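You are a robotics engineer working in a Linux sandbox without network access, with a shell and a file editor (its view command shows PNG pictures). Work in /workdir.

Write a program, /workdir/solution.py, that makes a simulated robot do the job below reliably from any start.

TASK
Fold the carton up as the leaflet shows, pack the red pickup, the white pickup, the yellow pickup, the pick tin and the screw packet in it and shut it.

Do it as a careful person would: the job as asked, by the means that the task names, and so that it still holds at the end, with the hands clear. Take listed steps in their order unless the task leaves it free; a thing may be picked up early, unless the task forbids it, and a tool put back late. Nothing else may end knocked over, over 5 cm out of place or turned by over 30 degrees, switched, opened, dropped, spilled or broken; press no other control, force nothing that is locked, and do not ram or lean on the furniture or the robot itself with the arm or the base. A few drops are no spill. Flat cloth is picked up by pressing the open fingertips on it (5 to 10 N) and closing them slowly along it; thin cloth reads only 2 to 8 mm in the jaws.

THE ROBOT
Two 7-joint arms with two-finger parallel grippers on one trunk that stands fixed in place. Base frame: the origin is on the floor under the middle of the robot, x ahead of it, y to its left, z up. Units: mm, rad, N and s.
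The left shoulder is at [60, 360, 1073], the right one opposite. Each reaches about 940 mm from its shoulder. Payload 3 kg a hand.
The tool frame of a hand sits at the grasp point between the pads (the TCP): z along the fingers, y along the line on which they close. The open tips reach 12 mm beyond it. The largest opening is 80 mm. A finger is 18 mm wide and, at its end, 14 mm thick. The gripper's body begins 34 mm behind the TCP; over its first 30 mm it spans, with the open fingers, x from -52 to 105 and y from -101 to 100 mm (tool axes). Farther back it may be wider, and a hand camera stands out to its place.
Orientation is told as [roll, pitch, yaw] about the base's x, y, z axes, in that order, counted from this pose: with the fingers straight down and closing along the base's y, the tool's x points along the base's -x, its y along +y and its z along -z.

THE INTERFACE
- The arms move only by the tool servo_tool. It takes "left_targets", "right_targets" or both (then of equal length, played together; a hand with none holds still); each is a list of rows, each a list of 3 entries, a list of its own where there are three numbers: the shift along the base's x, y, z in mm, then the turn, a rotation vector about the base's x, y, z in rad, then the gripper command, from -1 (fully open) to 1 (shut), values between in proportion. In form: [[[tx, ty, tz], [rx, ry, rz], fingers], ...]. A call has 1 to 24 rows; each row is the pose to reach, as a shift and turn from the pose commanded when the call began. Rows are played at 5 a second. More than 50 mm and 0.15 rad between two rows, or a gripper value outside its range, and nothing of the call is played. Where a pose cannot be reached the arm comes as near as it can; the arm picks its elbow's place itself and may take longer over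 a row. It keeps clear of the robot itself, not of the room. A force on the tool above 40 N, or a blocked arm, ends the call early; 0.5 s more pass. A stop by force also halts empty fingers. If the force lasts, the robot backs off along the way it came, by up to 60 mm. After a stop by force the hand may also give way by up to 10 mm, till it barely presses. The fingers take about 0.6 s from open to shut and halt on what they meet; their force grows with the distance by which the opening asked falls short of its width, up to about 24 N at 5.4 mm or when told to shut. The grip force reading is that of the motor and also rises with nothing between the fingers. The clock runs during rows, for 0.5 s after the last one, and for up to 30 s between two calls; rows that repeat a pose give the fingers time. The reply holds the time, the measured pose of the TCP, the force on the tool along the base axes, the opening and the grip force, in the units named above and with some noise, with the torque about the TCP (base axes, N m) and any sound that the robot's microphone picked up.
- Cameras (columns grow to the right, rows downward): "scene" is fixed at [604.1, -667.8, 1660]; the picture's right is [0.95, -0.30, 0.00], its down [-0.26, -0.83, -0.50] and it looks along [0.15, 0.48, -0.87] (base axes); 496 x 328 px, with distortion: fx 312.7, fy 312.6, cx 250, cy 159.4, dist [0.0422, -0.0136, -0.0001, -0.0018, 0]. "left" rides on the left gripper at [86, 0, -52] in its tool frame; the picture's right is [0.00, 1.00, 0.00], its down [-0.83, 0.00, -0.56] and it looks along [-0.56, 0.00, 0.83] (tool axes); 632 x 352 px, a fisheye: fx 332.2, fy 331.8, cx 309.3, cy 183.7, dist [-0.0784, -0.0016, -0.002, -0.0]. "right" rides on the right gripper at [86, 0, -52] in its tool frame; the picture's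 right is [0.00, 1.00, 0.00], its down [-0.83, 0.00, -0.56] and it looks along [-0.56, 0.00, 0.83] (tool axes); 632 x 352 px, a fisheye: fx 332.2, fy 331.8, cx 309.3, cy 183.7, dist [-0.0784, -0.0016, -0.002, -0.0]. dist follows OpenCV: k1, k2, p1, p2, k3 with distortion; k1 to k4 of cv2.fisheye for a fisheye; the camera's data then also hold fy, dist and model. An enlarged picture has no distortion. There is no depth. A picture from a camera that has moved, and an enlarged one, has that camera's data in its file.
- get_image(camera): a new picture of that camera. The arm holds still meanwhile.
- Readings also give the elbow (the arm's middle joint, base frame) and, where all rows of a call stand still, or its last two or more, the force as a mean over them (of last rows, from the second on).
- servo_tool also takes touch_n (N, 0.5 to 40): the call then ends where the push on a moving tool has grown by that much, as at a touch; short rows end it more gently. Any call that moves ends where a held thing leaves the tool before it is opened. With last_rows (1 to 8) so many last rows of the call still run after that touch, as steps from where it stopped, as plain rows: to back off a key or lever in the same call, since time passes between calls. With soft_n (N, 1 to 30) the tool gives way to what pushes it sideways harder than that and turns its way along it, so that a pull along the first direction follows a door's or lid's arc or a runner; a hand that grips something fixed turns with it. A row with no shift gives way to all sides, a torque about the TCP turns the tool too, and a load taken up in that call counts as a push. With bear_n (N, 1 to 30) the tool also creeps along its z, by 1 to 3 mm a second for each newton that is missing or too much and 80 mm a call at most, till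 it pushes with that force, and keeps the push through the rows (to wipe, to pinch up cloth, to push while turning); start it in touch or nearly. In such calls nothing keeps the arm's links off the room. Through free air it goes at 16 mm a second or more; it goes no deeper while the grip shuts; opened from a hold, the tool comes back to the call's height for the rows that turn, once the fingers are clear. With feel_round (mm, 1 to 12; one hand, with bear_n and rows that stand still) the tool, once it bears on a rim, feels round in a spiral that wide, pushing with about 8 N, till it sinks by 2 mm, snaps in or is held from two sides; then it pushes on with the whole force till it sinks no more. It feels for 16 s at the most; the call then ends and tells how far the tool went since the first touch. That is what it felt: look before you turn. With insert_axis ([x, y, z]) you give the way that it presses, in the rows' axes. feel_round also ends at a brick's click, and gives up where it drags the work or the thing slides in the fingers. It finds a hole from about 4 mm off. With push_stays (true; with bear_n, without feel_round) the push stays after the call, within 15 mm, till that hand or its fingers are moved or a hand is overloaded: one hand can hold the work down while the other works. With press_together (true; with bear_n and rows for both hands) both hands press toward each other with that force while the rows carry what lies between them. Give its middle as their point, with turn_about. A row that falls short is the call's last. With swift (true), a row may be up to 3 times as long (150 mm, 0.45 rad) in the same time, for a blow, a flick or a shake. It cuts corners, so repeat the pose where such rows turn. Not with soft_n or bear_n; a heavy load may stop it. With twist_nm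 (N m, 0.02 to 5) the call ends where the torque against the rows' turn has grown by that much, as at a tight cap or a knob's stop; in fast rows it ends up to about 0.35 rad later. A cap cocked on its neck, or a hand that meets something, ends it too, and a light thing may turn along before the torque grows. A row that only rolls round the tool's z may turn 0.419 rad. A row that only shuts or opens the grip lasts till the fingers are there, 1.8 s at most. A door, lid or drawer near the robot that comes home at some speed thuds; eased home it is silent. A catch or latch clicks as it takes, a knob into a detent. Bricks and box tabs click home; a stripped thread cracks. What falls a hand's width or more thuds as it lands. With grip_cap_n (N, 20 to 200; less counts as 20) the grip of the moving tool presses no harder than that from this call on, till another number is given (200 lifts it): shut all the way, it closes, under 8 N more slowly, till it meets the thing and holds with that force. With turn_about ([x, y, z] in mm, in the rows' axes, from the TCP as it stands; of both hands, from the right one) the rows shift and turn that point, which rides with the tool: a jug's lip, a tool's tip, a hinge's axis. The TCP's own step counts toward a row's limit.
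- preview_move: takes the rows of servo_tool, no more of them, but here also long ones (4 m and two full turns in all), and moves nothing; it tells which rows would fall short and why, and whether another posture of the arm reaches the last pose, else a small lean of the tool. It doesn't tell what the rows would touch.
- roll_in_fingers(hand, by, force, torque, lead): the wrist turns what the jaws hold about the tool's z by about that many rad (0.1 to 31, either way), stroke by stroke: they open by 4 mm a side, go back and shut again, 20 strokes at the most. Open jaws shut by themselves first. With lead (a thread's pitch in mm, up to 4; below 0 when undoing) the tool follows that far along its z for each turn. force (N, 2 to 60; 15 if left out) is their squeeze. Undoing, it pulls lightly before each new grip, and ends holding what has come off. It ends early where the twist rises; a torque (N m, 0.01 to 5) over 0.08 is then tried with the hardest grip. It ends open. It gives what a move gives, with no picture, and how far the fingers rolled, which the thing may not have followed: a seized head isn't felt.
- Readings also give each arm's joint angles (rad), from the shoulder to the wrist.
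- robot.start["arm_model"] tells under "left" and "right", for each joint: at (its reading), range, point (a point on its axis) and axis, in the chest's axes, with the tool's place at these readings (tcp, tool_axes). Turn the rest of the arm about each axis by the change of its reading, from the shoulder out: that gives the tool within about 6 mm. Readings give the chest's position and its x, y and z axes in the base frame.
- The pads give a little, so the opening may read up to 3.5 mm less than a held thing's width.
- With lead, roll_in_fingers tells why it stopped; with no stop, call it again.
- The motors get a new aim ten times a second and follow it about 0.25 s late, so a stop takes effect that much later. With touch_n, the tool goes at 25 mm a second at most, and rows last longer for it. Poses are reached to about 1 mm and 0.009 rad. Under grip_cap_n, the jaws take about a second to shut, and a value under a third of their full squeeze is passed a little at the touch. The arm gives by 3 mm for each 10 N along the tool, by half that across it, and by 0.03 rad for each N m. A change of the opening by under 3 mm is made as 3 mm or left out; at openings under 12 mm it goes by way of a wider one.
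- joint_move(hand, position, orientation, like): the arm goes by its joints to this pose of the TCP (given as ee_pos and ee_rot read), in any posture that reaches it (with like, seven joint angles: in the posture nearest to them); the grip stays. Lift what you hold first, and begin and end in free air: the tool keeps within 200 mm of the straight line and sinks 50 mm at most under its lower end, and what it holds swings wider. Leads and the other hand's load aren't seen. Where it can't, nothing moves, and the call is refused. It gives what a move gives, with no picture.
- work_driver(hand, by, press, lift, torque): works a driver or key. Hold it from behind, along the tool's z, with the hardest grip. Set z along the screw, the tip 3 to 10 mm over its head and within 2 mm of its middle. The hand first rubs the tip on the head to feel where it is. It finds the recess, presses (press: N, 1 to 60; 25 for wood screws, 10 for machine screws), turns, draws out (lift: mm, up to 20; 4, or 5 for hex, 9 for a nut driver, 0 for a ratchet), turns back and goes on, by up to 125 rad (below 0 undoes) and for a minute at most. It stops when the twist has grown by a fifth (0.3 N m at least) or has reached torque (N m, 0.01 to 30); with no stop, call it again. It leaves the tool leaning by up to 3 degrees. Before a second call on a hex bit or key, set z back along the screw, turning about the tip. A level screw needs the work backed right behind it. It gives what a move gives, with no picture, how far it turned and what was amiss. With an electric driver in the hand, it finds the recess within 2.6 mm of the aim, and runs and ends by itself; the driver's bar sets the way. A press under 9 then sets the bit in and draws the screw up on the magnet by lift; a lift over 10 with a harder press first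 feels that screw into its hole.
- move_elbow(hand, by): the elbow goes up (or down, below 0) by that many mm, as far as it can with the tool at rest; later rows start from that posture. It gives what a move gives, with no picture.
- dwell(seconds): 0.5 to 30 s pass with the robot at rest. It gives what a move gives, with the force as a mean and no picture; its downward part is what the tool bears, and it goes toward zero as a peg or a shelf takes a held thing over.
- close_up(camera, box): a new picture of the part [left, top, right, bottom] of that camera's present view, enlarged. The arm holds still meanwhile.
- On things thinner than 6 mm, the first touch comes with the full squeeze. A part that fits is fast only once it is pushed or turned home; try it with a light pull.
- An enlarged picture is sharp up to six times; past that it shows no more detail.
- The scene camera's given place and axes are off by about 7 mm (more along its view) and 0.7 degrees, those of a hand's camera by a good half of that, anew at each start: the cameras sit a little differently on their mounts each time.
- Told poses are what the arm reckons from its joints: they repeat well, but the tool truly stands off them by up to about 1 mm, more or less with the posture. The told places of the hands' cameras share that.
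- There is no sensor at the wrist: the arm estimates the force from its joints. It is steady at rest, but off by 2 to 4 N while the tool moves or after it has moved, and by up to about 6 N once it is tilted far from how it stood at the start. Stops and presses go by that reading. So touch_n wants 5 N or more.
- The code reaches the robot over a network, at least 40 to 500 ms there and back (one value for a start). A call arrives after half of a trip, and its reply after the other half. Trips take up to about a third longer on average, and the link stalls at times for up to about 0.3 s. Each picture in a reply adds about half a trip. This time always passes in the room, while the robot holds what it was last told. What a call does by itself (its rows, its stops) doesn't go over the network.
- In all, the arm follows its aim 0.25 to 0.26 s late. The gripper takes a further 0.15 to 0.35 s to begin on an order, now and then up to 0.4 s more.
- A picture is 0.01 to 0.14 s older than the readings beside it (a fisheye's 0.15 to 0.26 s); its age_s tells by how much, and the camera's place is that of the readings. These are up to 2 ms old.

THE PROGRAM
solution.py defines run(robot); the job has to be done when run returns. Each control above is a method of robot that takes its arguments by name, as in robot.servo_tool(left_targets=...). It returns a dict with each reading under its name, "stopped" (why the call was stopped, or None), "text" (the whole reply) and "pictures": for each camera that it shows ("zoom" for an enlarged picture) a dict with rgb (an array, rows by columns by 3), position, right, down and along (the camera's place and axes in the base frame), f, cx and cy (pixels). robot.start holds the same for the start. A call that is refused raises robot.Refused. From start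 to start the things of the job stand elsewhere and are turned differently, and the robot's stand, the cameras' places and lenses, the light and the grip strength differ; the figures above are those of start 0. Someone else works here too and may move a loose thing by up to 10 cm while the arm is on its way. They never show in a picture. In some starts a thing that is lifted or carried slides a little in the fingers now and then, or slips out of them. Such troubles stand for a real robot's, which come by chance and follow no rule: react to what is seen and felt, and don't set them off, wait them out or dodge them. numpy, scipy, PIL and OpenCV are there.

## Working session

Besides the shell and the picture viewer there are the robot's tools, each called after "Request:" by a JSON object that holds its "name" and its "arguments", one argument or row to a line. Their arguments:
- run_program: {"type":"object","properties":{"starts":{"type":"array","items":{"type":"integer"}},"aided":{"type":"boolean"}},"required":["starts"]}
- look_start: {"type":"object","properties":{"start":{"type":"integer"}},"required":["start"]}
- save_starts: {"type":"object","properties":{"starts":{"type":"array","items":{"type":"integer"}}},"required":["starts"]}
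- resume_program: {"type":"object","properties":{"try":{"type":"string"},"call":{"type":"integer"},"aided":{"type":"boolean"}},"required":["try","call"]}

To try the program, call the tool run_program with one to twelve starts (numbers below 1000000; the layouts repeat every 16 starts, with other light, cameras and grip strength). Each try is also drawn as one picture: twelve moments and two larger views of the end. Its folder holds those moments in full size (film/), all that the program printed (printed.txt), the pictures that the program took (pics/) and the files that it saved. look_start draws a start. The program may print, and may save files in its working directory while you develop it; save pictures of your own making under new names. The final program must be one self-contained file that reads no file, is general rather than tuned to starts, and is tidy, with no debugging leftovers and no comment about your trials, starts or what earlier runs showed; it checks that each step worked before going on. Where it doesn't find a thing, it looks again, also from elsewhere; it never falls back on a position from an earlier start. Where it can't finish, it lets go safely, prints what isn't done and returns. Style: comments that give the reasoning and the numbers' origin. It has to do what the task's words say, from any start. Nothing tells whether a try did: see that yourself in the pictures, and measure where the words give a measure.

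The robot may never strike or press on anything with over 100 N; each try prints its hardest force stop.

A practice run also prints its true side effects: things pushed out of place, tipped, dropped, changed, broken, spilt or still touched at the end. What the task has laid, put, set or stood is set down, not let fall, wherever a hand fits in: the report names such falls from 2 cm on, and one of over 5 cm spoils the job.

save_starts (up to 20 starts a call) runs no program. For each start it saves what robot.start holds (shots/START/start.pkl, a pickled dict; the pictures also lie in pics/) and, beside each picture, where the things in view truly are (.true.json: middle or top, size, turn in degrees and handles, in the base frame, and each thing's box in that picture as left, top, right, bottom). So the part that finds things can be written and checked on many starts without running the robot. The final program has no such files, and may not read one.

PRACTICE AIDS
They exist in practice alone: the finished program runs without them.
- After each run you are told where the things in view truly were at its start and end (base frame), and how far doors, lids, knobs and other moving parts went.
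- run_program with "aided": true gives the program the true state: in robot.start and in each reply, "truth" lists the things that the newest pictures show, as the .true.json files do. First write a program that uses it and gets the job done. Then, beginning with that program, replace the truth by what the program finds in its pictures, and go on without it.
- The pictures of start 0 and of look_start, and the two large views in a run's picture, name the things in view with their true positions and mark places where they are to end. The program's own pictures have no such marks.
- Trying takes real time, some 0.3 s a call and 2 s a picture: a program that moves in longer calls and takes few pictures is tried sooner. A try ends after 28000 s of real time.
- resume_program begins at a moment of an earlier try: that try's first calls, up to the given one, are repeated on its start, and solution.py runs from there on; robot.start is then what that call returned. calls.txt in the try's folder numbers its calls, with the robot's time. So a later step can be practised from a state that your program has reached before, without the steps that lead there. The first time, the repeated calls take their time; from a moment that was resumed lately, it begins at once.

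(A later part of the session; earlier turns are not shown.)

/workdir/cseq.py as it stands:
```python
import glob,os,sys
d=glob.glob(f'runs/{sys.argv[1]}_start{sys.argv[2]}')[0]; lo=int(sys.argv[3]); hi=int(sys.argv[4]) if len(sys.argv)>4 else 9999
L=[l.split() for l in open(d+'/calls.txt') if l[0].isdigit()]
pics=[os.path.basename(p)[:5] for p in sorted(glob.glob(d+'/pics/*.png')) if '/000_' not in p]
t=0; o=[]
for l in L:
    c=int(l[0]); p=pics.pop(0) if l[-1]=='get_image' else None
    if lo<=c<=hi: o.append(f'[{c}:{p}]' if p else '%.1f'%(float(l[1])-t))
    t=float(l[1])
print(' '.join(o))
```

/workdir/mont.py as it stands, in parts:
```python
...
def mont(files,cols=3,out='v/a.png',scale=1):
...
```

```bash
cd /workdir && cat pr.sh; cat src/x_try.py; cat src/z_dev.py; ls runs/120_start100
```

```text
#!/bin/bash
# pr.sh [from-pattern] [width] : logs of the newest run(s)
n=$(ls -d /workdir/runs/* | tail -1 | xargs basename | cut -c1-3); n=${R:-$n}
for d in /workdir/runs/${n}_start${S:-*}; do echo "## $(basename $d)"; grep -v '^[.-]*$' $d/printed.txt | sed -n "/${1:-.}/,\$p" | cut -c1-${2:-150}; done


class Try(Closer):
    def pack2(self):
        self.dropped = set(); self.rng = np.random.default_rng(int(self.hands.reading['clock'] * 10)); self.pack()

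    def lower_into_tray(self, thing, axes):
        first = thing.name not in self.dropped; self.dropped.add(thing.name)
        if not first or self.rng.random() > 0.6: return super().lower_into_tray(thing, axes)
        H = self.hands; up = H.tcp[LEFT] + UP * 26; high = WALL + CARD + 24 + self.GRIP_AT + TIP
        a, b = self.carton.place(0, 150, high), self.carton.place(*thing.slot, high)
        H.go(LEFT, to(up, mm=8), to(vec(*a[:2], up[2]), axes, mm=25), to(a, mm=25))
        t = self.rng.uniform(0.55, 1.05)
        H.go(LEFT, to(a + (b - a) * t, mm=25), to(opening=thing.width + 10, wait=0.8)); print('  DROP', thing.name, round(t, 2))
        raise Trouble('test drop')

# ================================================================ dev harness
import pickle, glob, copy, time
import sys,os; sys.path.insert(0,'/workdir'); import coll
QS=0; CL=12; TRACE={}
TN={'front':'front wall','top':'wall top','inner':'inner wall','back':'back wall','lid':'lid','flap':'lid flap'}
for _s,_n in((NEAR,'right'),(FAR,'left')): TN.update({('side',_s):_n+' side',('front ear',_s):_n+' front ear',('back ear',_s):_n+' back ear',('wing',_s):_n+' lid wing'})
def short(k): return k[:2].upper() if isinstance(k,str) else ''.join(w[0] for w in k[0].split()).upper()+'nf'[k[1]>0]
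def qs(r): return ' '.join(h[0].upper()+'['+' '.join('%.2f'%v for v in r[h+'_joint angles'])+']' for h in(LEFT,RIGHT))
def trace(fn,step,keys): TRACE[fn]=step,[k for n in keys.split() for k in TN if short(k)==n]
class Spy:
    def __init__(s,robot): s._r=robot; s.start=robot.start; s.Refused=robot.Refused; s.n=0; s.cl=99; s.w=[]; s.truth={}; s.fresh=set(); s.eat(robot.start)
    def eat(s,r):
        T=[t for t in r.get('truth') or [] if 'centre' in t]
        if T: s.fresh={t['name'] for t in T}
        for t in T: s.truth[t['name']]=t
        if r.get('stopped') and 'asked' not in r['stopped']: print('   STOP',r['stopped'][:110])
        for l in r.get('text','').split('\n'):
            if 'out of reach' in l or 'heard' in l or 'leant' in l: print('   NOTE',l[:170].replace('out of reach, approached as far as the arm can','short'),*([qs(r)] if 'reach' in l else []))
        if s.n and 'left_joint angles' in r:
            cl=coll.clear(np.array(r['left_joint angles']),r['left_grip_width'],np.array(r['right_joint angles']),r['right_grip_width'])
            if cl[0]<CL and abs(cl[0]-s.cl)>3: print('   near',s.n,*cl)
            s.cl=cl[0]
            w=[h for h in(LEFT,RIGHT) if abs(r[h+'_joint angles'][2])>1.1 or abs(r[h+'_joint angles'][4])>2.3]
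            if w!=s.w: s.w=w; print('   wound',s.n,w,qs(r))
        return r
    def __getattr__(s,k):
        f=getattr(s._r,k)
        def g(**kw): s.n+=1; return s.eat(f(**kw))
        return g
def true_carton(spy):
    T=spy.truth
    if 'carton' not in T: return None
    c=T['carton']; d=Carton.flat(*c['centre'][:2],740,wrap(c['yaw']-180))
    for k,n in TN.items():
        if 'carton '+n in T: d[k]=T['carton '+n].get('now',0)
    if 'carton lid' in T:
        q=d.axes.T@(vec(*T['carton lid']['centre'])-d.place(0,0,0)); e=lambda t:vec(0,-cos(t),sin(t))
        d['back']=min(np.arange(-10,100),key=lambda a:np.linalg.norm(vec(0,-86.5,1.5)+49.5*e(a)+81*e(a+d['lid'])-q))
    return d
def dev(Base):
    class Dev(Base):
        show=()
        def __init__(s,robot): s.spy=Spy(robot); s.data=[]; s.saved={}; s.seen=[]; super().__init__(s.spy); s.hook()
        def hook(s):
            H=s.hands; tg=H.together
            def together(paths,**o):
                import traceback
                w=[f.name for f in traceback.extract_stack()]; k=next((k for k in TRACE if k in w and 'travel' not in w),None)
                if not k or o: return tg(paths,**o)
                step,keys=TRACE[k]; n=len(next(iter(paths.values())))
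                for i in range(0,n,step):
                    tg({h:l[i:i+step] for h,l in paths.items()}); s.report(f'{k[:5]}{min(i+step,n)}',list(paths)[-1],keys)
            H.together=together
        def report(s,tag,hand=LEFT,keys=('front','top','inner',('side',NEAR),('side',FAR),('front ear',NEAR),('front ear',FAR))):
            t=true_carton(s.spy); f=lambda v:' '.join('%.0f'%x for x in v)
            print('  ',tag,f'e[{f(s.hands.lag(hand))}] F[{f(s.hands.force(hand))}] w{s.hands.width(hand):.0f}',*([f'{short(k)}{t[k]:.0f}' for k in keys]+['d',f([t[k]-s.carton[k] for k in('x','y','yaw')])] if t else []))
        def note(s,thing,middle,margin):
            if margin: return
            t=s.spy.truth.get(thing.name); p,yaw=s.seen_at[thing]
            pickle.dump(dict(pic=s.seen[-1].picture,mount=dict(s.mount[LEFT]),mat=s.mat[LEFT],truth=s.spy.truth,thing=thing.name),open('it%d.pkl'%s.spy.n,'wb'))
            print(f'  thing{s.spy.n} {thing.name} {p[0]:.0f} {p[1]:.0f} {yaw:.0f} r{reach_of(p):.0f} q{LAST:.2f} in {middle[0]:.0f} {middle[1]:.0f}',*(['err %.1f %.1f %.0f z%.0f tilt%.0f'%(p[0]-t['centre'][0],p[1]-t['centre'][1],0 if thing.round else wrap(yaw-t['yaw'],180),t['centre'][2],t['tilt'])] if t else []))
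        def feel_down(s,z):
            t=super().feel_down(z); s.report(f'felt {t:.1f}',LEFT,()); return t
        def view(s,hand):
            v=super().view(hand); s.seen.append(v); return v
        def observe(s,hand,point,angles,scans=(),loose=(),**o):
            prior=Carton(s.carton); s.seen=[]
            try: v=super().observe(hand,point,angles,scans,loose,**o)
            finally:
                t=true_carton(s.spy); s.data.append(dict(hand=hand,pics=[x.picture for x in s.seen],mount=dict(s.mount[hand]),mat=s.mat[hand],prior=dict(prior),scans=dict(scans),loose=list(loose),got=dict(s.carton),true=t and dict(t),stage=s.stage))
                pickle.dump(s.data[-1],open('obs%04d.pkl'%s.spy.n,'wb')); s.data.clear()
            c=s.carton; q=fit_carton([v],c,{'x':.01},reaches=(3,))[1]
            print(f'  see{s.spy.n} {hand[0]} q{q:.2f} {c["x"]:.0f} {c["y"]:.0f} {c["yaw"]:.1f}',*(['err',*['%.1f'%(c[k]-t[k]) for k in('x','y','yaw')]] if t else []),*[f'{short(k)}{c[k]:.0f}'+(f'/{t[k]:.0f}' if t else '') for k in [*scans,*loose]],*([qs(s.hands.reading)] if QS else []))
            return v
        def state(s):
            d={k:v for k,v in s.__dict__.items() if k not in('robot','hands','spy','data','saved','seen','seen_at','slipped','let_in','to_redo')}
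            d={k:(('C',dict(v)) if isinstance(v,Carton) else v) for k,v in d.items()}
            return copy.deepcopy((d,s.hands.tcp,s.hands.axes,s.hands.opening,s.hands.clicks,s.spy.truth,s.spy.n))
        def key(s): r=s.hands.reading; return (r['clock'],*r['left_ee_pos'],*r['right_ee_pos'])
        def restore(s):
            k0=np.array(s.key()); ds=lambda k:np.linalg.norm((k-k0)*[.3,1,1,1,1,1,1])
            for f in sorted(glob.glob('/workdir/runs/*/ckpt.pkl'),reverse=True):
                D=pickle.load(open(f,'rb')); k=min(D,key=ds)
                if ds(k)<1.2:
                    d,s.hands.tcp,s.hands.axes,s.hands.opening,s.hands.clicks,tr,s.spy.n=D[k]; s.spy.truth={**tr,**s.spy.truth}
                    s.__dict__.update({k:(Carton(v[1]) if isinstance(v,tuple) and v[0]=='C' else v) for k,v in d.items()}); s.pressing=s.pressing if isinstance(s.pressing,dict) else {h:(0,163,CARD) for h in s.pressing}; print('restored',f[14:-9],s.stage); return s.stage
            D=pickle.load(open(f'/workdir/runs/{FROM[0]}/ckpt.pkl','rb')); d,*_,tr,n=[v for v in D.values() if v[0]['stage']==FROM[1]][0]
            s.spy.truth={**tr,**s.spy.truth}; s.spy.n=FROM[2]
            s.__dict__.update({k:(Carton(v[1]) if isinstance(v,tuple) and v[0]=='C' else v) for k,v in d.items()}); s.pressing={}; s.carton.update(FROM[3]); print('loosely restored'); return s.stage
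        def stages(s,names):
            names=names.split()
            if s.hands.reading['clock']>0: r=s.restore(); names=names[names.index(r):] if r in names[:-1] else names
            for n in names:
                s.stage=n; s.saved[s.key()]=s.state(); pickle.dump(s.saved,open('ckpt.pkl','wb')); print(f'== {n} call {s.spy.n} t{s.hands.reading["clock"]:.0f}')
                if n=='end': break
                try: take_step(s,getattr(s,n))
                except Trouble as t: print('TROUBLE',t); break
                if n=='survey': print('   z %.2f'%s.carton['z'],'front %.0f %.1f'%(s.front['x'],s.front['yaw']),'room %.0f'%s.room,[round(float(v),1) for v in s.mount[RIGHT].values()])
                if n=='calibrate_left': print('  ',[round(float(v),1) for v in s.mount[LEFT].values()])
    return Dev
calls.txt
ckpt.pkl
film
film.png
it355.pkl
it373.pkl
it405.pkl
it411.pkl
it443.pkl
it464.pkl
it470.pkl
it488.pkl
it502.pkl
it514.pkl
it530.pkl
it542.pkl
it548.pkl
it566.pkl
it582.pkl
it601.pkl
it607.pkl
it661.pkl
it667.pkl
it673.pkl
it679.pkl
obs0021.pkl
obs0026.pkl
obs0031.pkl
obs0036.pkl
obs0052.pkl
obs0058.pkl
obs0064.pkl
obs0070.pkl
obs0077.pkl
obs0083.pkl
obs0089.pkl
obs0096.pkl
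obs0099.pkl
obs0106.pkl
obs0109.pkl
obs0116.pkl
obs0122.pkl
obs0127.pkl
obs0134.pkl
obs0137.pkl
obs0144.pkl
obs0147.pkl
obs0157.pkl
obs0166.pkl
obs0172.pkl
obs0179.pkl
obs0207.pkl
obs0215.pkl
obs0222.pkl
obs0228.pkl
obs0231.pkl
obs0237.pkl
obs0241.pkl
obs0253.pkl
obs0257.pkl
obs0266.pkl
obs0270.pkl
obs0281.pkl
obs0285.pkl
obs0297.pkl
obs0301.pkl
obs0312.pkl
obs0316.pkl
obs0328.pkl
obs0332.pkl
obs0341.pkl
obs0346.pkl
obs0352.pkl
obs0362.pkl
obs0369.pkl
obs0382.pkl
obs0390.pkl
obs0394.pkl
obs0402.pkl
obs0408.pkl
obs0418.pkl
obs0425.pkl
obs0429.pkl
obs0437.pkl
obs0452.pkl
obs0460.pkl
obs0467.pkl
obs0477.pkl
obs0484.pkl
obs0497.pkl
obs0510.pkl
obs0525.pkl
obs0538.pkl
obs0545.pkl
obs0555.pkl
obs0562.pkl
obs0577.pkl
obs0589.pkl
obs0597.pkl
obs0604.pkl
obs0614.pkl
obs0621.pkl
obs0658.pkl
obs0664.pkl
obs0670.pkl
obs0676.pkl
obs0682.pkl
obs0727.pkl
pics
printed.txt
solution.py
```

```bash
cd /workdir && ls runs/120_start100/pics | awk -F_ '{print}' | tail -40 | tr '\n' ' '; python3 cseq.py 120 100 614 660 | cut -c1-170
```

```text
734_left.json 734_left.png 737_right.json 737_right.png 740_left.json 740_left.png 743_right.json 743_right.png 746_left.json 746_left.png 749_left.json 749_left.png 752_left.json 752_left.png 755_left.json 755_left.png 758_left.json 758_left.png 761_left.json 761_left.png 764_left.json 764_left.png 767_left.json 767_left.png 770_left.json 770_left.png 773_left.json 773_left.png 776_left.json 776_left.png 779_left.json 779_left.png 782_left.json 782_left.png 785_left.json 785_left.png 789_right.json 789_right.png 793_right.json 793_right.png [614:673_r] 4.6 3.1 2.9 2.7 1.4 1.1 [621:681_r] 1.4 2.9 1.1 [625:685_l] 2.9 1.1 [628:688_l] 2.7 1.1 [631:691_l] 2.5 1.1 [634:694_l] 2.4 1.1 [637:697_l] 2.8 1.1 [640:700_l
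```

```bash
cd /workdir && for s in 113 98 95 104; do echo "=== $s"; R=120 S=$s ./pr.sh "== pack2" 120 | grep -v "^  see" | uniq | head -70; done
```

```text
=== 113
## 120_start113
== pack2 call 363 t825
  thing377 screw packet 685 49 -90 r698 q0.77 in 30 179 err -1.3 -1.4 4 z757 tilt0
   felt 7.5 e[1 1 0] F[1 -0 -1] w52 d -1 -0 -1
   felt 5.7 e[1 0 0] F[1 -1 0] w36 d 0 -0 -1
  thing396 screw packet 611 -171 -90 r765 q0.86 in -43 -41 err -0.5 0.3 4 z751 tilt0
  thing402 yellow pickup 758 83 -87 r751 q0.89 in 103 214 err -0.8 -2.9 -1 z758 tilt0
   felt 7.5 e[1 0 0] F[0 -2 -2] w33 d -4 -0 -1
  DROP yellow pickup 0.81
Trouble with packing the yellow pickup: test drop.
The yellow pickup went into the tray and is nowhere else, but cannot be made out in there.
  thing466 pick tin 683 128 -90 r665 q0.86 in 28 259 err 0.2 -1.9 0 z757 tilt0
   felt 8.0 e[1 0 0] F[2 -1 -1] w63 d -4 -0 -1
  DROP pick tin 0.97
Trouble with packing the pick tin: test drop.
  thing484 pick tin 678 -169 -90 r813 q0.88 in 24 -38 err -0.3 0.3 0 z751 tilt0
   felt 17.3 e[1 0 0] F[1 -1 0] w0 d -4 -0 -1
   dragged [-25.  22.   0.] e[1 0 3] F[2 -4 4] w0 d -4 -0 -1
  thing498 pick tin 654 -147 -90 r781 q0.85 in 0 -17 err 1.1 0.8 0 z751 tilt0
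   felt 17.3 e[1 0 0] F[1 -1 -1] w63 d -4 -0 -1
Trouble with packing the pick tin: it is not in the fingers.
  thing510 pick tin 654 -147 -90 r781 q0.86 in 0 -17 err 1.1 0.8 0 z751 tilt0
   felt 17.4 e[1 -0 0] F[1 -1 1] w0 d -4 -0 -1
   dragged [ 0. 15.  0.] e[0 -2 3] F[0 -2 3] w0 d -4 -0 -1
  thing526 pick tin 653 -134 -90 r771 q0.87 in -1 -3 err -0.4 0.3 0 z751 tilt0
   felt 4.6 e[-0 -0 0] F[1 -1 -1] w63 d -4 -0 -1
   felt 9.3 e[1 -0 0] F[-1 -0 -1] w45 d -4 -0 -1
  thing545 pick tin 679 -175 -90 r818 q0.90 in 25 -45 err -0.5 0.8 0 z751 tilt0
  thing551 white pickup 817 91 -93 r803 q0.95 in 161 222 err 0.7 -4.4 0 z758 tilt0
   felt 24.4 e[1 0 0] F[-0 -2 -1] w0 d -4 -0 -1
   dragged [-22.   8.   0.] e[1 -1 3] F[2 -2 4] w0 d -4 -0 -1
  thing563 white pickup 795 98 -93 r780 q0.94 in 139 230 err -1.2 -3.6 1 z758 tilt0
   felt 7.2 e[-0 0 0] F[1 0 0] w33 d -4 -0 -1
  DROP white pickup 0.58
Trouble with packing the white pickup: test drop.
  thing583 white pickup 653 -47 -93 r719 q0.82 in -1 84 err 0.0 -19.7 -2 z779 tilt62
   felt 30.3 e[0 -0 0] F[0 -1 1] w0 d -4 -0 -1
   dragged [ -0. -58.   0.] e[0 1 -1] F[-0 -0 -2] w0 d -4 -0 -1
  thing601 white pickup 650 -29 -93 r707 q0.80 in -4 101 err -2.8 -15.4 -3 z774 tilt45
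   felt 58.2 e[1 0 0] F[1 -2 -1] w0 d -4 -9 0
   dragged [ 0. 45.  0.] e[1 0 0] F[1 -2 -1] w0 d -4 -9 0
  thing618 white pickup 650 -22 -93 r703 q0.84 in -4 109 err -1.8 -9.9 -2 z766 tilt27
   felt -1.6 e[1 -0 0] F[1 -1 1] w33 d -4 -10 0
   felt 0.7 e[1 -0 0] F[0 -2 -0] w20 d 1 1 0
Trouble with packing the white pickup: the tray has been moved.
  thing649 white pickup 656 -4 -87 r698 q0.84 in 1 127 err 1.2 -0.9 -1 z749 tilt0
   felt -1.6 e[1 1 0] F[-0 -1 0] w34 d 2 -0 0
   felt 5.6 e[1 0 0] F[0 -2 -0] w18 d 2 -1 0
  thing670 white pickup 651 -101 -90 r749 q0.85 in -4 30 err 0.5 1.0 1 z752 tilt0
  thing676 red pickup 877 112 -87 r854 q0.87 in 221 244 err 0.7 -2.4 4 z758 tilt0
   felt 24.3 e[1 -0 0] F[-2 -2 -1] w0 d 2 -1 0
   dragged [-70.  21.   0.] e[1 0 3] F[-0 -3 2] w0 d 2 -1 0
  thing688 red pickup 808 133 -90 r781 q0.92 in 152 265 err 0.8 -1.9 1 z758 tilt0
   felt 7.3 e[1 1 0] F[0 -2 -0] w34 d 2 -1 0
  DROP red pickup 0.76
Trouble with packing the red pickup: test drop.
The red pickup went into the tray and is nowhere else, but cannot be made out in there.
  thing744 screw packet 617 -172 -90 r770 q0.89 in -37 -42 err -0.5 -0.2 1 z751 tilt0
  thing753 yellow pickup 690 -101 -90 r780 q0.77 in 36 30 err -0.3 -4.6 0 z752 tilt0
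   felt 3.3 e[1 1 0] F[0 0 1] w34 d 2 -1 0
   felt 7.3 e[1 0 0] F[-1 -1 0] w17 d 2 -1 0
  thing772 yellow pickup 691 -100 -90 r780 q0.84 in 36 31 err 0.5 -1.8 1 z752 tilt0
  thing778 pick tin 686 -175 -90 r824 q0.91 in 32 -44 err 0.0 -0.2 0 z751 tilt0
  thing784 white pickup 651 -101 -90 r749 q0.83 in -4 30 err 0.5 1.0 1 z752 tilt0
The red pickup went into the tray and is nowhere else, but cannot be made out in there.
== shut call 843 t1566
Traceback (most recent call last):
=== 98
## 120_start98
== pack2 call 336 t791
  thing350 red pickup 610 201 -90 r573 q0.91 in -18 330 err 0.1 -0.2 0 z758 tilt0
   felt 8.7 e[1 0 0] F[-2 0 2] w33 d -1 -0 -0
   felt 8.4 e[0 -0 0] F[0 -1 3] w17 d -1 -0 -0
  thing369 red pickup 584 -99 -90 r697 q0.88 in -45 31 err 0.1 3.2 0 z752 tilt0
  thing375 pick tin 798 157 -90 r765 q0.87 in 170 286 err 0.6 -0.7 0 z757 tilt0
   felt 8.8 e[-0 0 0] F[-2 -0 2] w63 d -1 -0 -0
   felt 7.1 e[-0 -0 0] F[-2 -0 2] w45 d -1 -0 -0
  thing394 pick tin 654 -174 -90 r799 q0.86 in 25 -45 err 0.4 1.0 0 z751 tilt0
  thing400 white pickup 667 202 -99 r627 q0.90 in 39 332 err -0.9 -2.7 0 z758 tilt0
   felt 8.6 e[0 1 0] F[1 1 2] w34 d -1 -0 -0
  DROP white pickup 0.56
Trouble with packing the white pickup: test drop.
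  thing418 white pickup 625 -49 -93 r697 q0.78 in -4 81 err -0.4 -22.1 -3 z780 tilt64
   felt 31.5 e[-0 0 0] F[-1 -1 2] w0 d -1 -0 -0
   dragged [  0. -55.   0.] e[0 0 -0] F[-0 -1 1] w0 d -1 -0 -0
  thing436 white pickup 624 -20 -93 r680 q0.81 in -5 110 err -1.4 -13.7 -3 z772 tilt40
   felt 13.3 e[0 1 0] F[-2 1 1] w33 d -1 -0 -0
   felt 21.4 e[0 -0 0] F[0 0 2] w20 d -1 -0 -0
  thing455 white pickup 624 -94 -90 r724 q0.78 in -5 35 err 0.1 -1.1 0 z752 tilt0
  thing461 yellow pickup 727 208 -90 r684 q0.92 in 99 337 err 0.1 -0.7 2 z758 tilt0
   felt 8.8 e[0 0 0] F[1 -0 1] w34 d -1 -0 -0
  DROP yellow pickup 0.83
Trouble with packing the yellow pickup: test drop.
The yellow pickup went into the tray and is nowhere else, but cannot be made out in there.
  thing515 screw packet 802 237 -99 r752 q0.79 in 174 366 err -0.9 -1.2 1 z757 tilt0
   felt 8.7 e[0 1 0] F[-0 -0 -1] w52 d -1 -0 -0
  DROP screw packet 1.0
Trouble with packing the screw packet: test drop.
  thing533 screw packet 589 -171 -90 r750 q0.88 in -40 -41 err 0.3 1.2 0 z751 tilt0
   felt 18.4 e[1 1 0] F[2 0 1] w52 d -4 -2 -1
Trouble with packing the screw packet: it is not in the fingers.
  thing547 screw packet 585 -171 -90 r746 q0.88 in -45 -41 err 0.8 2.2 2 z751 tilt0
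   felt 20.9 e[1 0 0] F[0 0 1] w52 d -5 -2 -2
Trouble with packing the screw packet: it is not in the fingers.
  thing559 screw packet 583 -171 -90 r745 q0.90 in -46 -41 err 0.3 2.2 2 z751 tilt0
   felt 18.5 e[0 -0 0] F[1 1 2] w0 d -5 -2 -2
   dragged [  8. -13.   0.] e[-0 1 3] F[-1 3 9] w0 d -1 -10 -1
  thing586 screw packet 591 -172 -90 r751 q0.91 in -39 -42 err 0.8 1.2 1 z751 tilt0
   felt 16.3 e[1 1 0] F[-0 1 2] w52 d -3 -0 -1
Trouble with packing the screw packet: it is not in the fingers.
  thing598 screw packet 588 -172 -90 r749 q0.88 in -42 -42 err 0.8 1.2 2 z751 tilt0
  thing604 red pickup 583 -99 -90 r695 q0.87 in -46 31 err 0.6 2.2 1 z752 tilt0
  thing610 pick tin 656 -174 -90 r800 q0.85 in 27 -45 err -0.1 1.0 0 z751 tilt0
  thing616 white pickup 623 -96 -90 r724 q0.79 in -6 34 err -0.4 -2.6 1 z752 tilt0
  thing628 yellow pickup 656 -99 -93 r752 q0.82 in 27 30 err -0.2 -0.2 -2 z752 tilt0
   felt 19.8 e[0 1 0] F[-0 0 2] w34 d -3 -0 -1
Trouble with packing the yellow pickup: it is not in the fingers.
  thing640 yellow pickup 656 -99 -90 r752 q0.85 in 27 30 err -0.2 -0.2 1 z752 tilt0
   felt 19.9 e[0 -0 0] F[1 1 2] w0 d -3 -0 -1
   dragged [15.  0.  0.] e[-0 0 3] F[-2 1 5] w0 d -3 -0 -1
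  thing654 yellow pickup 671 -99 -90 r764 q0.85 in 42 30 err -0.2 -0.2 1 z752 tilt0
   felt 3.6 e[0 0 0] F[0 -0 2] w34 d -2 -1 -1
   felt 7.4 e[0 1 0] F[-1 0 1] w18 d -2 -1 -1
  thing673 yellow pickup 664 -101 -90 r760 q0.88 in 35 28 err 0.1 0.6 0 z752 tilt0
  thing679 screw packet 589 -172 -90 r750 q0.90 in -40 -42 err 0.3 2.2 2 z751 tilt0
== shut call 682 t1347
Traceback (most recent call last):
  File "solution.py", line 2040, in run
    j=dev(Try)(robot); j.stages("survey lay_blank calibrate_left fold_sides fold_ears stand_sides fold_front fold_back s
                       ~~~~~~~~^^^^^^^^^^^^^^^^^^^^^^^^^^^^^^^^^^^^^^^^^^^^^^^^^^^^^^^^^^^^^^^^^^^^^^^^^^^^^^^^^^^^^^^^^
  File "solution.py", line 2033, in stages
    try: take_step(s,getattr(s,n))
         ~~~~~~~~~^^^^^^^^^^^^^^^^
  File "solution.py", line 1890, in take_step
=== 95
## 120_start95
== pack2 call 331 t881
  thing345 screw packet 639 -26 -96 r696 q0.83 in 10 149 err 0.4 0.2 0 z757 tilt0
   felt 7.4 e[1 0 0] F[0 1 0] w52 d 1 -0 1
   felt 5.8 e[1 1 0] F[-0 1 0] w35 d 1 -0 1
  thing364 screw packet 586 -215 -90 r779 q0.78 in -42 -41 err -0.1 1.1 1 z751 tilt0
  thing370 yellow pickup 714 6 -90 r744 q0.91 in 84 182 err 1.4 -1.3 -2 z758 tilt0
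   felt 7.3 e[1 -1 0] F[0 0 0] w34 d -3 -0 -0
   felt 5.7 e[1 -1 0] F[-0 2 2] w18 d -3 -0 -0
  thing389 yellow pickup 665 -144 -90 r787 q0.87 in 36 31 err 0.8 1.7 0 z752 tilt0
  thing395 pick tin 641 52 -90 r657 q0.85 in 10 227 err 0.9 -1.8 0 z757 tilt0
   felt 7.9 e[1 -0 0] F[-1 2 1] w63 d -3 -0 -0
  DROP pick tin 0.69
Trouble with packing the pick tin: test drop.
  thing416 pick tin 590 -161 -90 r743 q0.81 in -38 13 err 1.9 1.9 0 z751 tilt180
   felt 17.5 e[1 0 0] F[-0 0 2] w0 d -3 -0 -0
   dragged [15.  0.  0.] e[0 -1 3] F[-2 2 5] w0 d -3 -0 -0
  thing432 pick tin 602 -161 -90 r752 q0.81 in -26 13 err -0.1 2.9 0 z751 tilt180
   felt 5.4 e[0 1 0] F[0 2 1] w63 d -3 -0 -0
   felt 9.1 e[1 -0 0] F[-1 1 2] w44 d -3 -0 -0
  thing451 pick tin 655 -223 -90 r833 q0.88 in 28 -47 err 0.4 0.3 0 z751 tilt180
  thing457 white pickup 771 12 -96 r792 q0.94 in 141 188 err 0.4 -3.3 -1 z758 tilt0
   felt 7.6 e[1 0 0] F[1 0 1] w33 d -3 -0 -0
   felt 6.6 e[1 0 0] F[0 0 1] w17 d -3 -0 -0
  thing476 white pickup 626 -144 -90 r758 q0.84 in -2 31 err 0.3 0.2 1 z752 tilt0
  thing482 red pickup 830 21 -87 r841 q0.88 in 200 198 err 0.9 -1.3 -1 z758 tilt0
   felt 24.8 e[1 0 0] F[-0 2 2] w0 d -3 -0 -0
   dragged [-56.  25.   0.] e[1 -0 3] F[1 0 4] w0 d -3 -0 -0
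  thing494 red pickup 774 45 -87 r780 q0.89 in 143 222 err -0.2 -0.6 0 z758 tilt0
   felt 7.7 e[2 0 0] F[1 1 1] w34 d -3 -0 -0
  DROP red pickup 0.83
Trouble with packing the red pickup: test drop.
  thing514 red pickup 592 -143 -93 r732 q0.60 in -36 32 err 1.4 -12.8 -2 z775 tilt38
   felt 18.7 e[2 -1 0] F[0 1 1] w34 d -3 -0 -0
   felt 23.0 e[1 -0 0] F[-0 1 -0] w18 d -3 -0 -0
  thing533 red pickup 585 -140 -90 r725 q0.85 in -44 34 err 0.8 -1.4 1 z752 tilt0
  thing539 screw packet 587 -215 -90 r780 q0.82 in -40 -41 err 1.4 1.1 1 z751 tilt0
  thing545 yellow pickup 665 -144 -90 r787 q0.84 in 36 31 err 0.8 1.7 0 z752 tilt0
  thing551 pick tin 655 -221 -90 r832 q0.88 in 28 -46 err 0.4 1.8 0 z751 tilt180
  thing557 white pickup 626 -144 -90 r758 q0.84 in -2 31 err 0.3 0.2 1 z752 tilt0
  thing563 red pickup 585 -142 -90 r726 q0.86 in -44 33 err 0.8 -2.9 1 z752 tilt0
== shut call 566 t1331
Traceback (most recent call last):
  File "solution.py", line 2040, in run
    j=dev(Try)(robot); j.stages("survey lay_blank calibrate_left fold_sides fold_ears stand_sides fold_front fold_back s
                       ~~~~~~~~^^^^^^^^^^^^^^^^^^^^^^^^^^^^^^^^^^^^^^^^^^^^^^^^^^^^^^^^^^^^^^^^^^^^^^^^^^^^^^^^^^^^^^^^^
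  File "solution.py", line 2033, in stages
    try: take_step(s,getattr(s,n))
         ~~~~~~~~~^^^^^^^^^^^^^^^^
  File "solution.py", line 1890, in take_step
    step()
    ~~~~^^
  File "solution.py", line 1880, in shut
    self.achieve('shutting the lid', self.is_shut, self.close_lid)
    ~~~~~~~~~~~~^^^^^^^^^^^^^^^^^^^^^^^^^^^^^^^^^^^^^^^^^^^^^^^^^^
  File "solution.py", line 697, in achieve
    if is_done():
       ~~~~~~~^^
  File "solution.py", line 1876, in is_shut
    self.peek(view, share)  # DEV
    ^^^^^^^^^
AttributeError: 'Dev' object has no attribute 'peek'
=== 104
## 120_start104
== pack2 call 328 t804
  thing342 screw packet 644 132 -102 r627 q0.88 in 14 262 err -0.9 -1.1 2 z757 tilt0
   felt 7.3 e[0 -0 0] F[-1 -0 0] w52 d 1 0 0
  DROP screw packet 0.79
Trouble with packing the screw packet: test drop.
  thing360 screw packet 600 -127 -90 r727 q0.86 in -30 3 err 0.5 2.9 0 z751 tilt0
   felt 2.2 e[1 -0 0] F[-0 -2 0] w52 d 1 0 0
   felt 6.7 e[1 -0 0] F[-1 -2 1] w35 d 1 0 0
  thing381 screw packet 586 -172 -90 r749 q0.82 in -43 -42 err -0.6 1.8 0 z751 tilt0
  thing387 yellow pickup 724 154 -96 r695 q0.89 in 93 285 err 0.6 -2.6 0 z758 tilt0
   felt 7.4 e[1 -0 0] F[0 -3 -0] w34 d -3 0 0
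  DROP yellow pickup 0.57
Trouble with packing the yellow pickup: test drop.
The yellow pickup went into the tray and is nowhere else, but cannot be made out in there.
  thing438 white pickup 781 153 -102 r750 q0.94 in 150 284 err -0.4 -4.1 1 z758 tilt0
   felt 7.2 e[1 -0 0] F[-1 -1 0] w33 d -3 0 0
   felt 5.4 e[1 -1 0] F[-1 0 -2] w18 d -3 0 0
  thing457 white pickup 625 -98 -90 r727 q0.84 in -5 32 err -1.3 0.2 0 z752 tilt0
  thing463 pick tin 656 211 -90 r614 q0.90 in 25 342 err 0.1 -1.6 0 z757 tilt0
   felt 7.6 e[0 -0 0] F[-0 -1 2] w63 d -3 0 0
  DROP pick tin 0.96
Trouble with packing the pick tin: test drop.
  thing481 pick tin 653 -166 -90 r793 q0.85 in 24 -35 err 0.4 2.3 0 z751 tilt0
   felt 17.4 e[1 -0 0] F[0 -0 2] w0 d -3 0 0
   dragged [ 0. 30.  0.] e[0 -2 3] F[-0 -2 5] w0 d -3 0 0
  thing497 pick tin 655 -137 -90 r775 q0.73 in 25 -7 err 1.9 0.8 0 z751 tilt0
   felt 18.7 e[1 -0 0] F[1 0 -0] w63 d -3 0 0
Trouble with packing the pick tin: it is not in the fingers.
  thing509 pick tin 655 -137 -90 r775 q0.71 in 25 -7 err 1.9 0.8 0 z751 tilt0
   felt 17.6 e[1 -1 0] F[1 -2 -0] w0 d -3 0 0
   dragged [ -0. -15.  -0.] e[0 -0 3] F[-2 0 6] w0 d -3 0 0
  thing525 pick tin 653 -154 -90 r785 q0.82 in 24 -23 err 0.4 0.3 0 z751 tilt0
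   felt 17.0 e[0 -0 0] F[-0 -1 1] w63 d -3 0 0
Trouble with packing the pick tin: it is not in the fingers.
  thing537 pick tin 653 -154 -90 r785 q0.85 in 24 -23 err 0.4 0.3 0 z751 tilt0
  thing543 red pickup 841 156 -93 r807 q0.91 in 210 287 err 0.6 -1.1 1 z758 tilt0
   felt 24.6 e[0 -0 0] F[-0 -1 0] w0 d -3 0 0
   dragged [-26.   7.   0.] e[1 -1 3] F[1 -2 4] w0 d -3 0 0
  thing555 red pickup 816 163 -93 r781 q0.91 in 186 294 err 0.1 -1.3 2 z758 tilt0
   felt 7.3 e[0 -1 0] F[1 0 2] w33 d -3 0 0
  DROP red pickup 0.74
Trouble with packing the red pickup: test drop.
The red pickup went into the tray and is nowhere else, but cannot be made out in there.
  thing611 screw packet 586 -172 -90 r749 q0.86 in -43 -42 err -0.6 1.8 0 z751 tilt0
The yellow pickup went into the tray and is nowhere else, but cannot be made out in there.
  thing647 white pickup 623 -98 -93 r726 q0.81 in -7 32 err 0.2 -0.8 1 z752 tilt0
  thing653 pick tin 653 -154 -90 r785 q0.85 in 24 -23 err 0.4 0.3 0 z751 tilt0
The red pickup went into the tray and is nowhere else, but cannot be made out in there.
== shut call 689 t1412
Traceback (most recent call last):
  File "solution.py", line 2040, in run
    j=dev(Try)(robot); j.stages("survey lay_blank calibrate_left fold_sides fold_ears stand_sides fold_front fold_back s
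                       ~~~~~~~~^^^^^^^^^^^^^^^^^^^^^^^^^^^^^^^^^^^^^^^^^^^^^^^^^^^^^^^^^^^^^^^^^^^^^^^^^^^^^^^^^^^^^^^^^
  File "solution.py", line 2033, in stages
    try: take_step(s,getattr(s,n))
         ~~~~~~~~~^^^^^^^^^^^^^^^^
  File "solution.py", line 1890, in take_step
    step()
    ~~~~^^
  File "solution.py", line 1880, in shut
    self.achieve('shutting the lid', self.is_shut, self.close_lid)
    ~~~~~~~~~~~~^^^^^^^^^^^^^^^^^^^^^^^^^^^^^^^^^^^^^^^^^^^^^^^^^^
  File "solution.py", line 697, in achieve
    if is_done():
       ~~~~~~~^^
```

```bash
cd /workdir && python3 cseq.py 120 100 614 660 | tr ' ' '\n' | grep '\[' | tr '\n' ' '; python3 -c "
from mont import mont
import glob
fs=[f for f in sorted(glob.glob('runs/120_start100/pics/*.png')) if 681<=int(f.split('/')[-1][:3])<=700]
print(fs); mont(fs[:6],cols=2,scale=1.2)"
```

```text
[614:673_r] [621:681_r] [625:685_l] [628:688_l] [631:691_l] [634:694_l] [637:697_l] [640:700_l] [643:703_l] [646:706_l] [649:709_l] [652:712_l] [655:715_l] [658:718_r] ['runs/120_start100/pics/681_right.png', 'runs/120_start100/pics/685_left.png', 'runs/120_start100/pics/688_left.png', 'runs/120_start100/pics/691_left.png', 'runs/120_start100/pics/694_left.png', 'runs/120_start100/pics/697_left.png', 'runs/120_start100/pics/700_left.png']
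```

View /workdir/v/a.png

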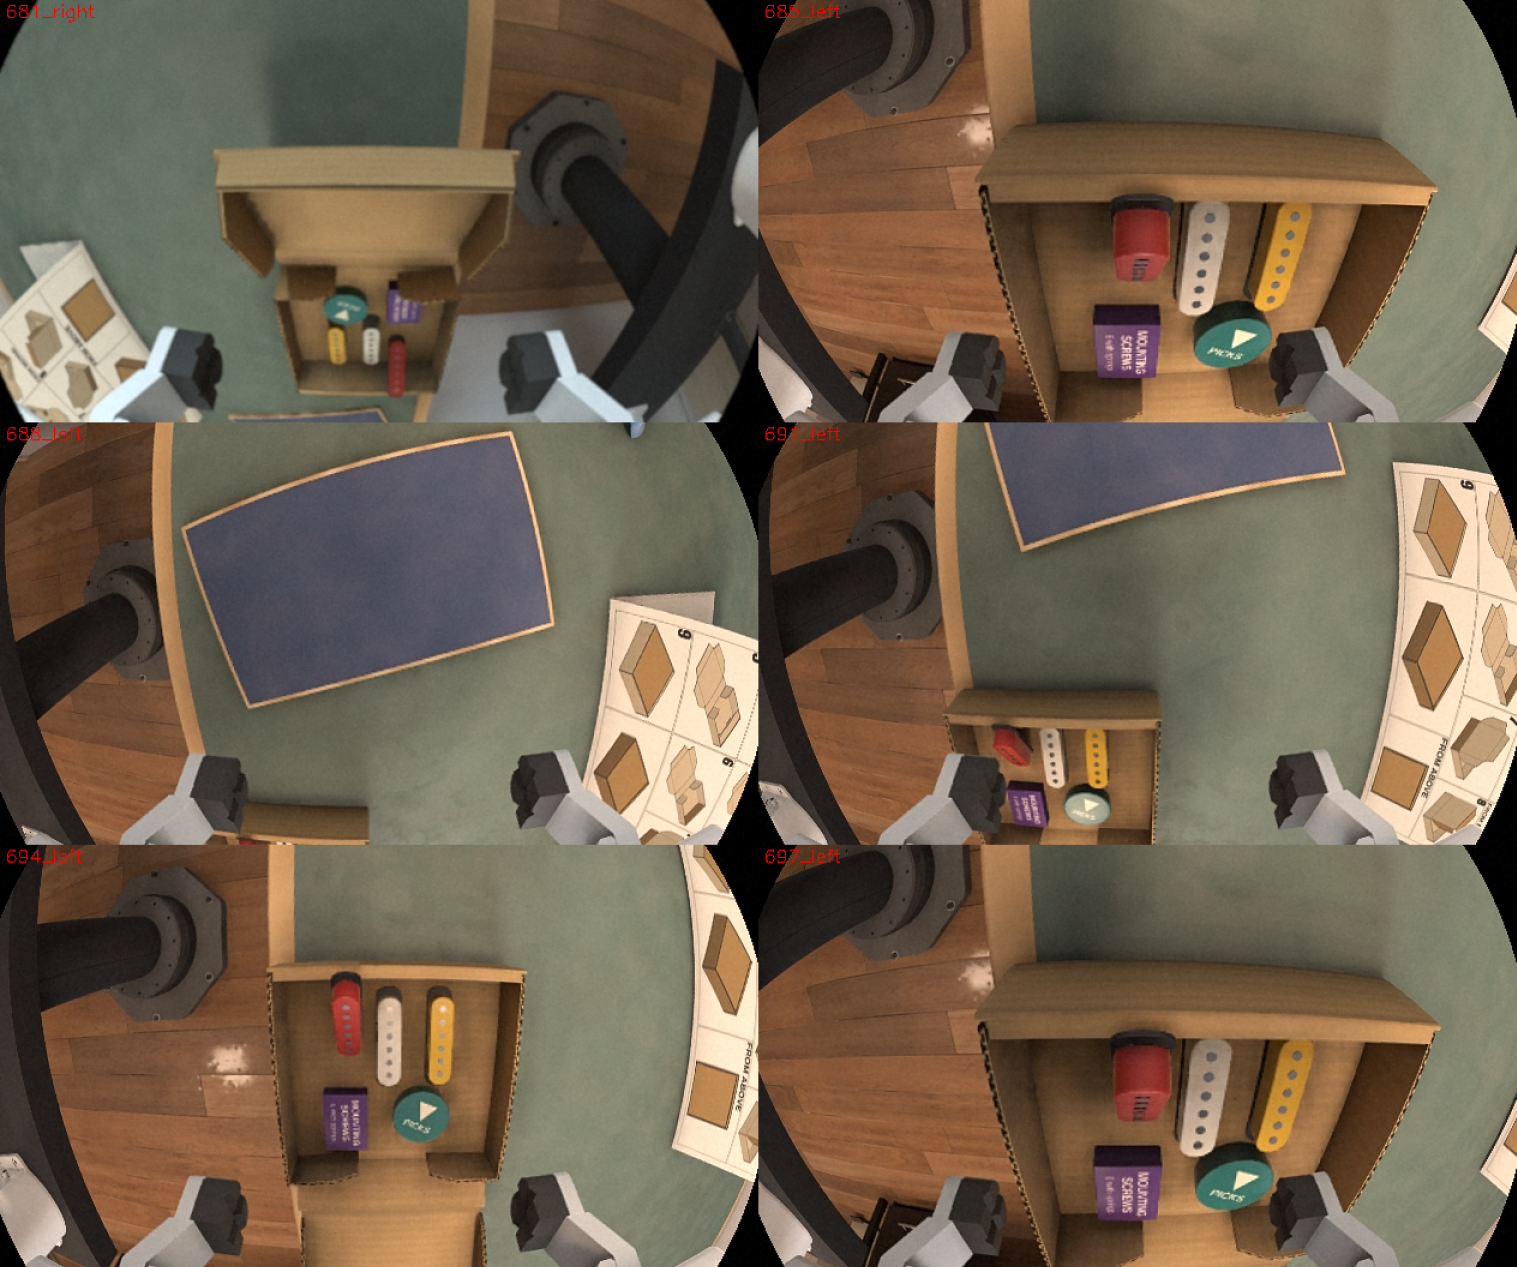

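```bash
cd /workdir && cat src/a_base.py src/d_hands.py
```

```text
"""Folds the roll-end mailer as the leaflet shows, packs five things in it and shuts it.

Units are mm, degrees and N. The carton frame has its origin under the middle of the base, +y toward
the front wall (the one that rolls over), -y toward the lid and z up. The carton is worked with its
front toward the left arm, so "near" is its side at -x and "far" its side at +x.
"""
import contextlib
import math
import re

import cv2
import numpy as np
from scipy.spatial.transform import Rotation

LEFT, RIGHT = 'left', 'right'
EX, EY, UP = np.eye(3)


class Trouble(Exception):
    """A step did not work out; the message says how."""


# ---------------------------------------------------------------- geometry

def vec(*parts):
    return np.array(parts, float)


def unit(v):
    return v / np.linalg.norm(v, axis=-1, keepdims=True)


def sin(angle):
    return math.sin(math.radians(angle))


def cos(angle):
    return math.cos(math.radians(angle))


def turn(rotation_vector):
    """The rotation matrix of a rotation vector whose length is in degrees."""
    return cv2.Rodrigues(np.radians(rotation_vector))[0]


def between(a, b):
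    """The rotation vector (rad, base axes) that takes the axes a to the axes b."""
    return Rotation.from_matrix(b @ a.T).as_rotvec()


def swing(start, toward, angle):
    """The direction `start`, turned by `angle` toward the direction at right angles to it."""
    return start * cos(angle) + toward * sin(angle)


def wrap(angle, period=360):
    return (angle + period / 2) % period - period / 2


# ---------------------------------------------------------------- the hands

TIP = 12.6              # the fingers end this far beyond the TCP
FINGER = 13.6           # a finger's end is this thick ...
HALF_FINGER = 9.0       # ... and twice this wide
OPEN = 80.0
GIVE = 0.6              # mm that the aim has to lie under a surface for each newton of push
SHOULDER = {LEFT: vec(60, 360, 0), RIGHT: vec(60, -360, 0)}
UPRIGHT_REACH = 792     # at table height with the fingers straight down, by the arm's model, with 8 mm to spare
DOWN_AXES = np.diag([-1.0, 1.0, -1.0])
MID_YAW = {LEFT: -85, RIGHT: 50}        # the middle of what each wrist can turn through over the table


class Blocked(Trouble):
    """A move was ended by too much force, or could not be reached."""


def pointing(yaw, lean_x=0, lean_y=0):
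    """Tool axes: fingers down, turned by yaw, with the wrist leaning toward +x and +y.

    At yaw 0 the jaws close along y and the camera is on the -x side; at 90 they close along x, camera at -y.
    """
    return turn(vec(-lean_y, lean_x, 0)) @ turn(UP * yaw) @ DOWN_AXES


def yaw_and_lean(hand, axes):
    """The inverse of pointing(), with the yaw counted within this wrist's range."""
    wrist = -axes[:, 2]
    lean = unit(wrist * (1, 1, 0) + 1e-12) * math.degrees(math.acos(min(wrist[2], 1)))
    upright = turn(vec(lean[1], -lean[0], 0)) @ axes @ DOWN_AXES
    yaw = math.degrees(math.atan2(upright[1, 0], upright[0, 0]))
    return vec(MID_YAW[hand] + wrap(yaw - MID_YAW[hand]), lean[0], lean[1])


def leading(axes, direction, opening=0):
    """The fingertips' corner (or the middle of their edge) that leads in this direction, from the TCP."""
    corners = np.array([axes @ vec(x, y * (opening / 2 + FINGER), TIP)
                        for x in (-HALF_FINGER, HALF_FINGER) for y in (-1, 1)])
    ahead = corners @ direction
    return corners[ahead > ahead.max() - 0.3].mean(0)


def reach_of(place):
    """How far a place is from the left shoulder, as seen from above."""
    return np.linalg.norm((place - SHOULDER[LEFT])[:2])


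def within_reach(place, reach):
    """The place, drawn toward the left shoulder if it is farther from that than `reach`."""
    return place + unit((SHOULDER[LEFT] - place) * (1, 1, 0)) * max(reach_of(place) - reach, 0)


def lean_to_reach(place):
    """The lean toward the left shoulder that gets the fingers down to this place, by the arm's model."""
    lean = np.interp(reach_of(place), (UPRIGHT_REACH, 836, 869, 884), (0, 15, 30, 42))
    return unit((SHOULDER[LEFT] - place)[:2]) * lean


def to(tcp=None, axes=None, opening=None, mm=45, deg=8, wait=0):
    """One leg of a move: its end (None: as before), how far a row may go (5 rows a second), a pause after it."""
    return tcp, axes, opening, mm, deg, wait


class Hands:
    """Moves the hands to absolute poses, and keeps the poses last commanded, from which rows are counted."""

    def __init__(self, robot):
        self.robot = robot
        self.reading = robot.start
        self.clicks = 0
        self.lost_at = None     # where a held thing last left the fingers
        self.unsure = set()     # a stop makes the pose of that moment the commanded one, and that pose isn't told
        self.tcp, self.axes, self.opening = {}, {}, {}
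        for hand in (LEFT, RIGHT):
            self.tcp[hand], self.axes[hand] = self.measured(hand)
            self.opening[hand] = self.width(hand)

    def measured(self, hand):
        return (vec(*self.reading[hand + '_ee_pos']),
                Rotation.from_euler('xyz', self.reading[hand + '_ee_rot']).as_matrix() @ DOWN_AXES)

    def width(self, hand):
        return self.reading[hand + '_grip_width']

    def force(self, hand):
        return vec(*self.reading[hand + '_contact_force'])

    def lag(self, hand):
        """How far the hand is held off its aim; a finer sign of contact than the force estimate."""
        return self.measured(hand)[0] - self.tcp[hand]

    def go(self, hand, *legs, **options):
        return self.together({hand: legs}, **options)

    def rows(self, paths):
        """Cut the legs of the hands' paths, which run side by side, into rows."""
        rows = [{hand: (self.tcp[hand], self.axes[hand], self.opening[hand]) for hand in paths}]
        for legs in zip(*paths.values()):
            count, pause, spans = 1, 0, {}
            for hand, (tcp, axes, opening, mm, deg, wait) in zip(paths, legs):
                tcp0, axes0, opening0 = rows[-1][hand]
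                shift = np.zeros(3) if tcp is None else tcp - tcp0
                twist = np.zeros(3) if axes is None else np.degrees(between(axes0, axes))
                spans[hand] = tcp0, shift, axes0, twist, opening0 if opening is None else opening
                count = max(count, math.ceil(max(np.linalg.norm(shift) / mm, np.linalg.norm(twist) / deg) - 1e-6))
                pause = max(pause, round(wait * 5))
            rows += [{hand: (tcp + shift * share, turn(twist * share) @ axes, opening)
                      for hand, (tcp, shift, axes, twist, opening) in spans.items()}
                     for share in [(k + 1) / count for k in range(count)] + [1] * pause]
        return rows[1:]

    def together(self, paths, **options):
        """Play the paths. Returns True if they were ended by a touch that was asked for."""
        rows = self.rows(paths)
        while rows:
            # A row's turn is a rotation vector from the call's start, so a call must stay well under half a turn.
            part = [row for row in rows[:24]
                    if all(np.linalg.norm(between(self.axes[h], row[h][1])) < 2.6 for h in paths)]
            targets = {h + '_targets': [[list(row[h][0] - self.tcp[h]), list(between(self.axes[h], row[h][1])),
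                                         float(np.clip(1 - row[h][2] / 40, -1, 1))] for row in part] for h in paths}
            try:
                self.reading = self.robot.servo_tool(**targets, **options)
            except self.robot.Refused as refusal:
                raise Blocked(f'a move was refused: {refusal}')
            self.clicks += str(self.reading.get('heard', '')).count('click')
            stop = self.reading['stopped'] or ''
            at = re.search(r'in row (\d+)', stop)
            done = min(int(at.group(1)), len(part)) if at else len(part)
            for hand in paths:
                self.tcp[hand], self.axes[hand], self.opening[hand] = part[done - 1][hand]
            rows = rows[done:]
            if stop:
                self.unsure = {LEFT, RIGHT}
            if 'as was asked' in stop:      # touches are made straight down, and the aim stays on that line
                for hand in paths:
                    self.tcp[hand] = vec(*self.tcp[hand][:2], self.measured(hand)[0][2])
                return True
            if stop or 'out of reach' in self.reading['text']:
                for hand in (LEFT, RIGHT):
                    if hand in paths or hand in stop:
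                        self.tcp[hand], self.axes[hand] = self.measured(hand)
                if 'left the tool' not in stop:
                    raise Blocked(re.split(r' \(the readings|;', stop)[0] or 'a pose was out of reach')
                self.lost_at = self.tcp[LEFT]
                # Card that springs away under a finger is told in the same words as a slip, so go on from here;
                # whoever holds something checks the opening afterward.
                rows = self.rows({h: [to(*(rows or part[-1:])[0][h], mm=3, deg=3)] for h in paths}) + rows[1:]
        return False

    def travel(self, hand, tcp, axes, opening, over):
        """Go to a pose through free air: up to the height `over`, across, and down."""
        start, end = yaw_and_lean(hand, self.axes[hand]), yaw_and_lean(hand, axes)
        first, last = (vec(p[0], p[1], max(p[2], over)) for p in (self.tcp[hand], tcp))
        parts = 1 + int(abs(end[0] - start[0]) // 90)       # so that the wrist turns the way that it can
        across = [to(first + (last - first) * k / parts, pointing(*(start + (end - start) * k / parts)), opening)
                  for k in range(1, parts + 1)]
        if hand in self.unsure:     # in free air the hand stands within about 1 mm of where it was told to
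            self.go(hand, to(first + UP * 10, mm=25, wait=0.2))
            self.unsure.discard(hand)
            measured = self.measured(hand)
            if np.linalg.norm(self.lag(hand)) > 1.8 or np.linalg.norm(between(self.axes[hand], measured[1])) > 0.018:
                self.tcp[hand], self.axes[hand] = measured
        # The fingers may begin 0.75 s late and then take 0.6 s, and they must be there before the hand comes down.
        fingers = [to(wait=0.8)] if abs(opening - self.opening[hand]) > 5 else []
        self.go(hand, to(first, mm=25), *across, *fingers, to(tcp, axes, mm=25))

    def set_elbow(self, hand, swivel):
        """Swing the elbow till the third joint reads about this (rad), with the tool at rest in free air.

        Left to itself the elbow drifts over many moves, till a joint is at its stop or the arm is in the way.
        """
        if abs(self.reading[hand + '_joint angles'][2] - swivel) < 0.15:
            return
        side, (x, y, _) = 1 if hand == RIGHT else -1, self.tcp[hand] - SHOULDER[hand]
        heading, yaw = math.atan2(y, x), math.radians(yaw_and_lean(hand, self.axes[hand])[0])
        # A posture with the elbow straight up, and how the arm's model has the joints change as it swings.
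        like = (vec(side * heading, 0.7, 0, 1.8, 0, 0.7, side * (heading - yaw))
                + swivel * vec(-1.1, 0.3, 1, 0.2, -1.3, 0.2, 0.8))
        try:
            self.reading = self.robot.joint_move(
                hand=hand, position=list(self.tcp[hand]), like=list(like),
                orientation=list(Rotation.from_matrix(self.axes[hand] @ DOWN_AXES).as_euler('xyz')))
        except self.robot.Refused:
            return      # the posture that it has will have to do
        self.tcp[hand], self.axes[hand] = self.measured(hand)

    def relieve(self, hand):
        """The legs that take the push out of a hand gently, so that nothing springs when it leaves."""
        tcp = self.measured(hand)[0]
        return to(tcp, mm=5), to(tcp + UP * 4, mm=5)
```

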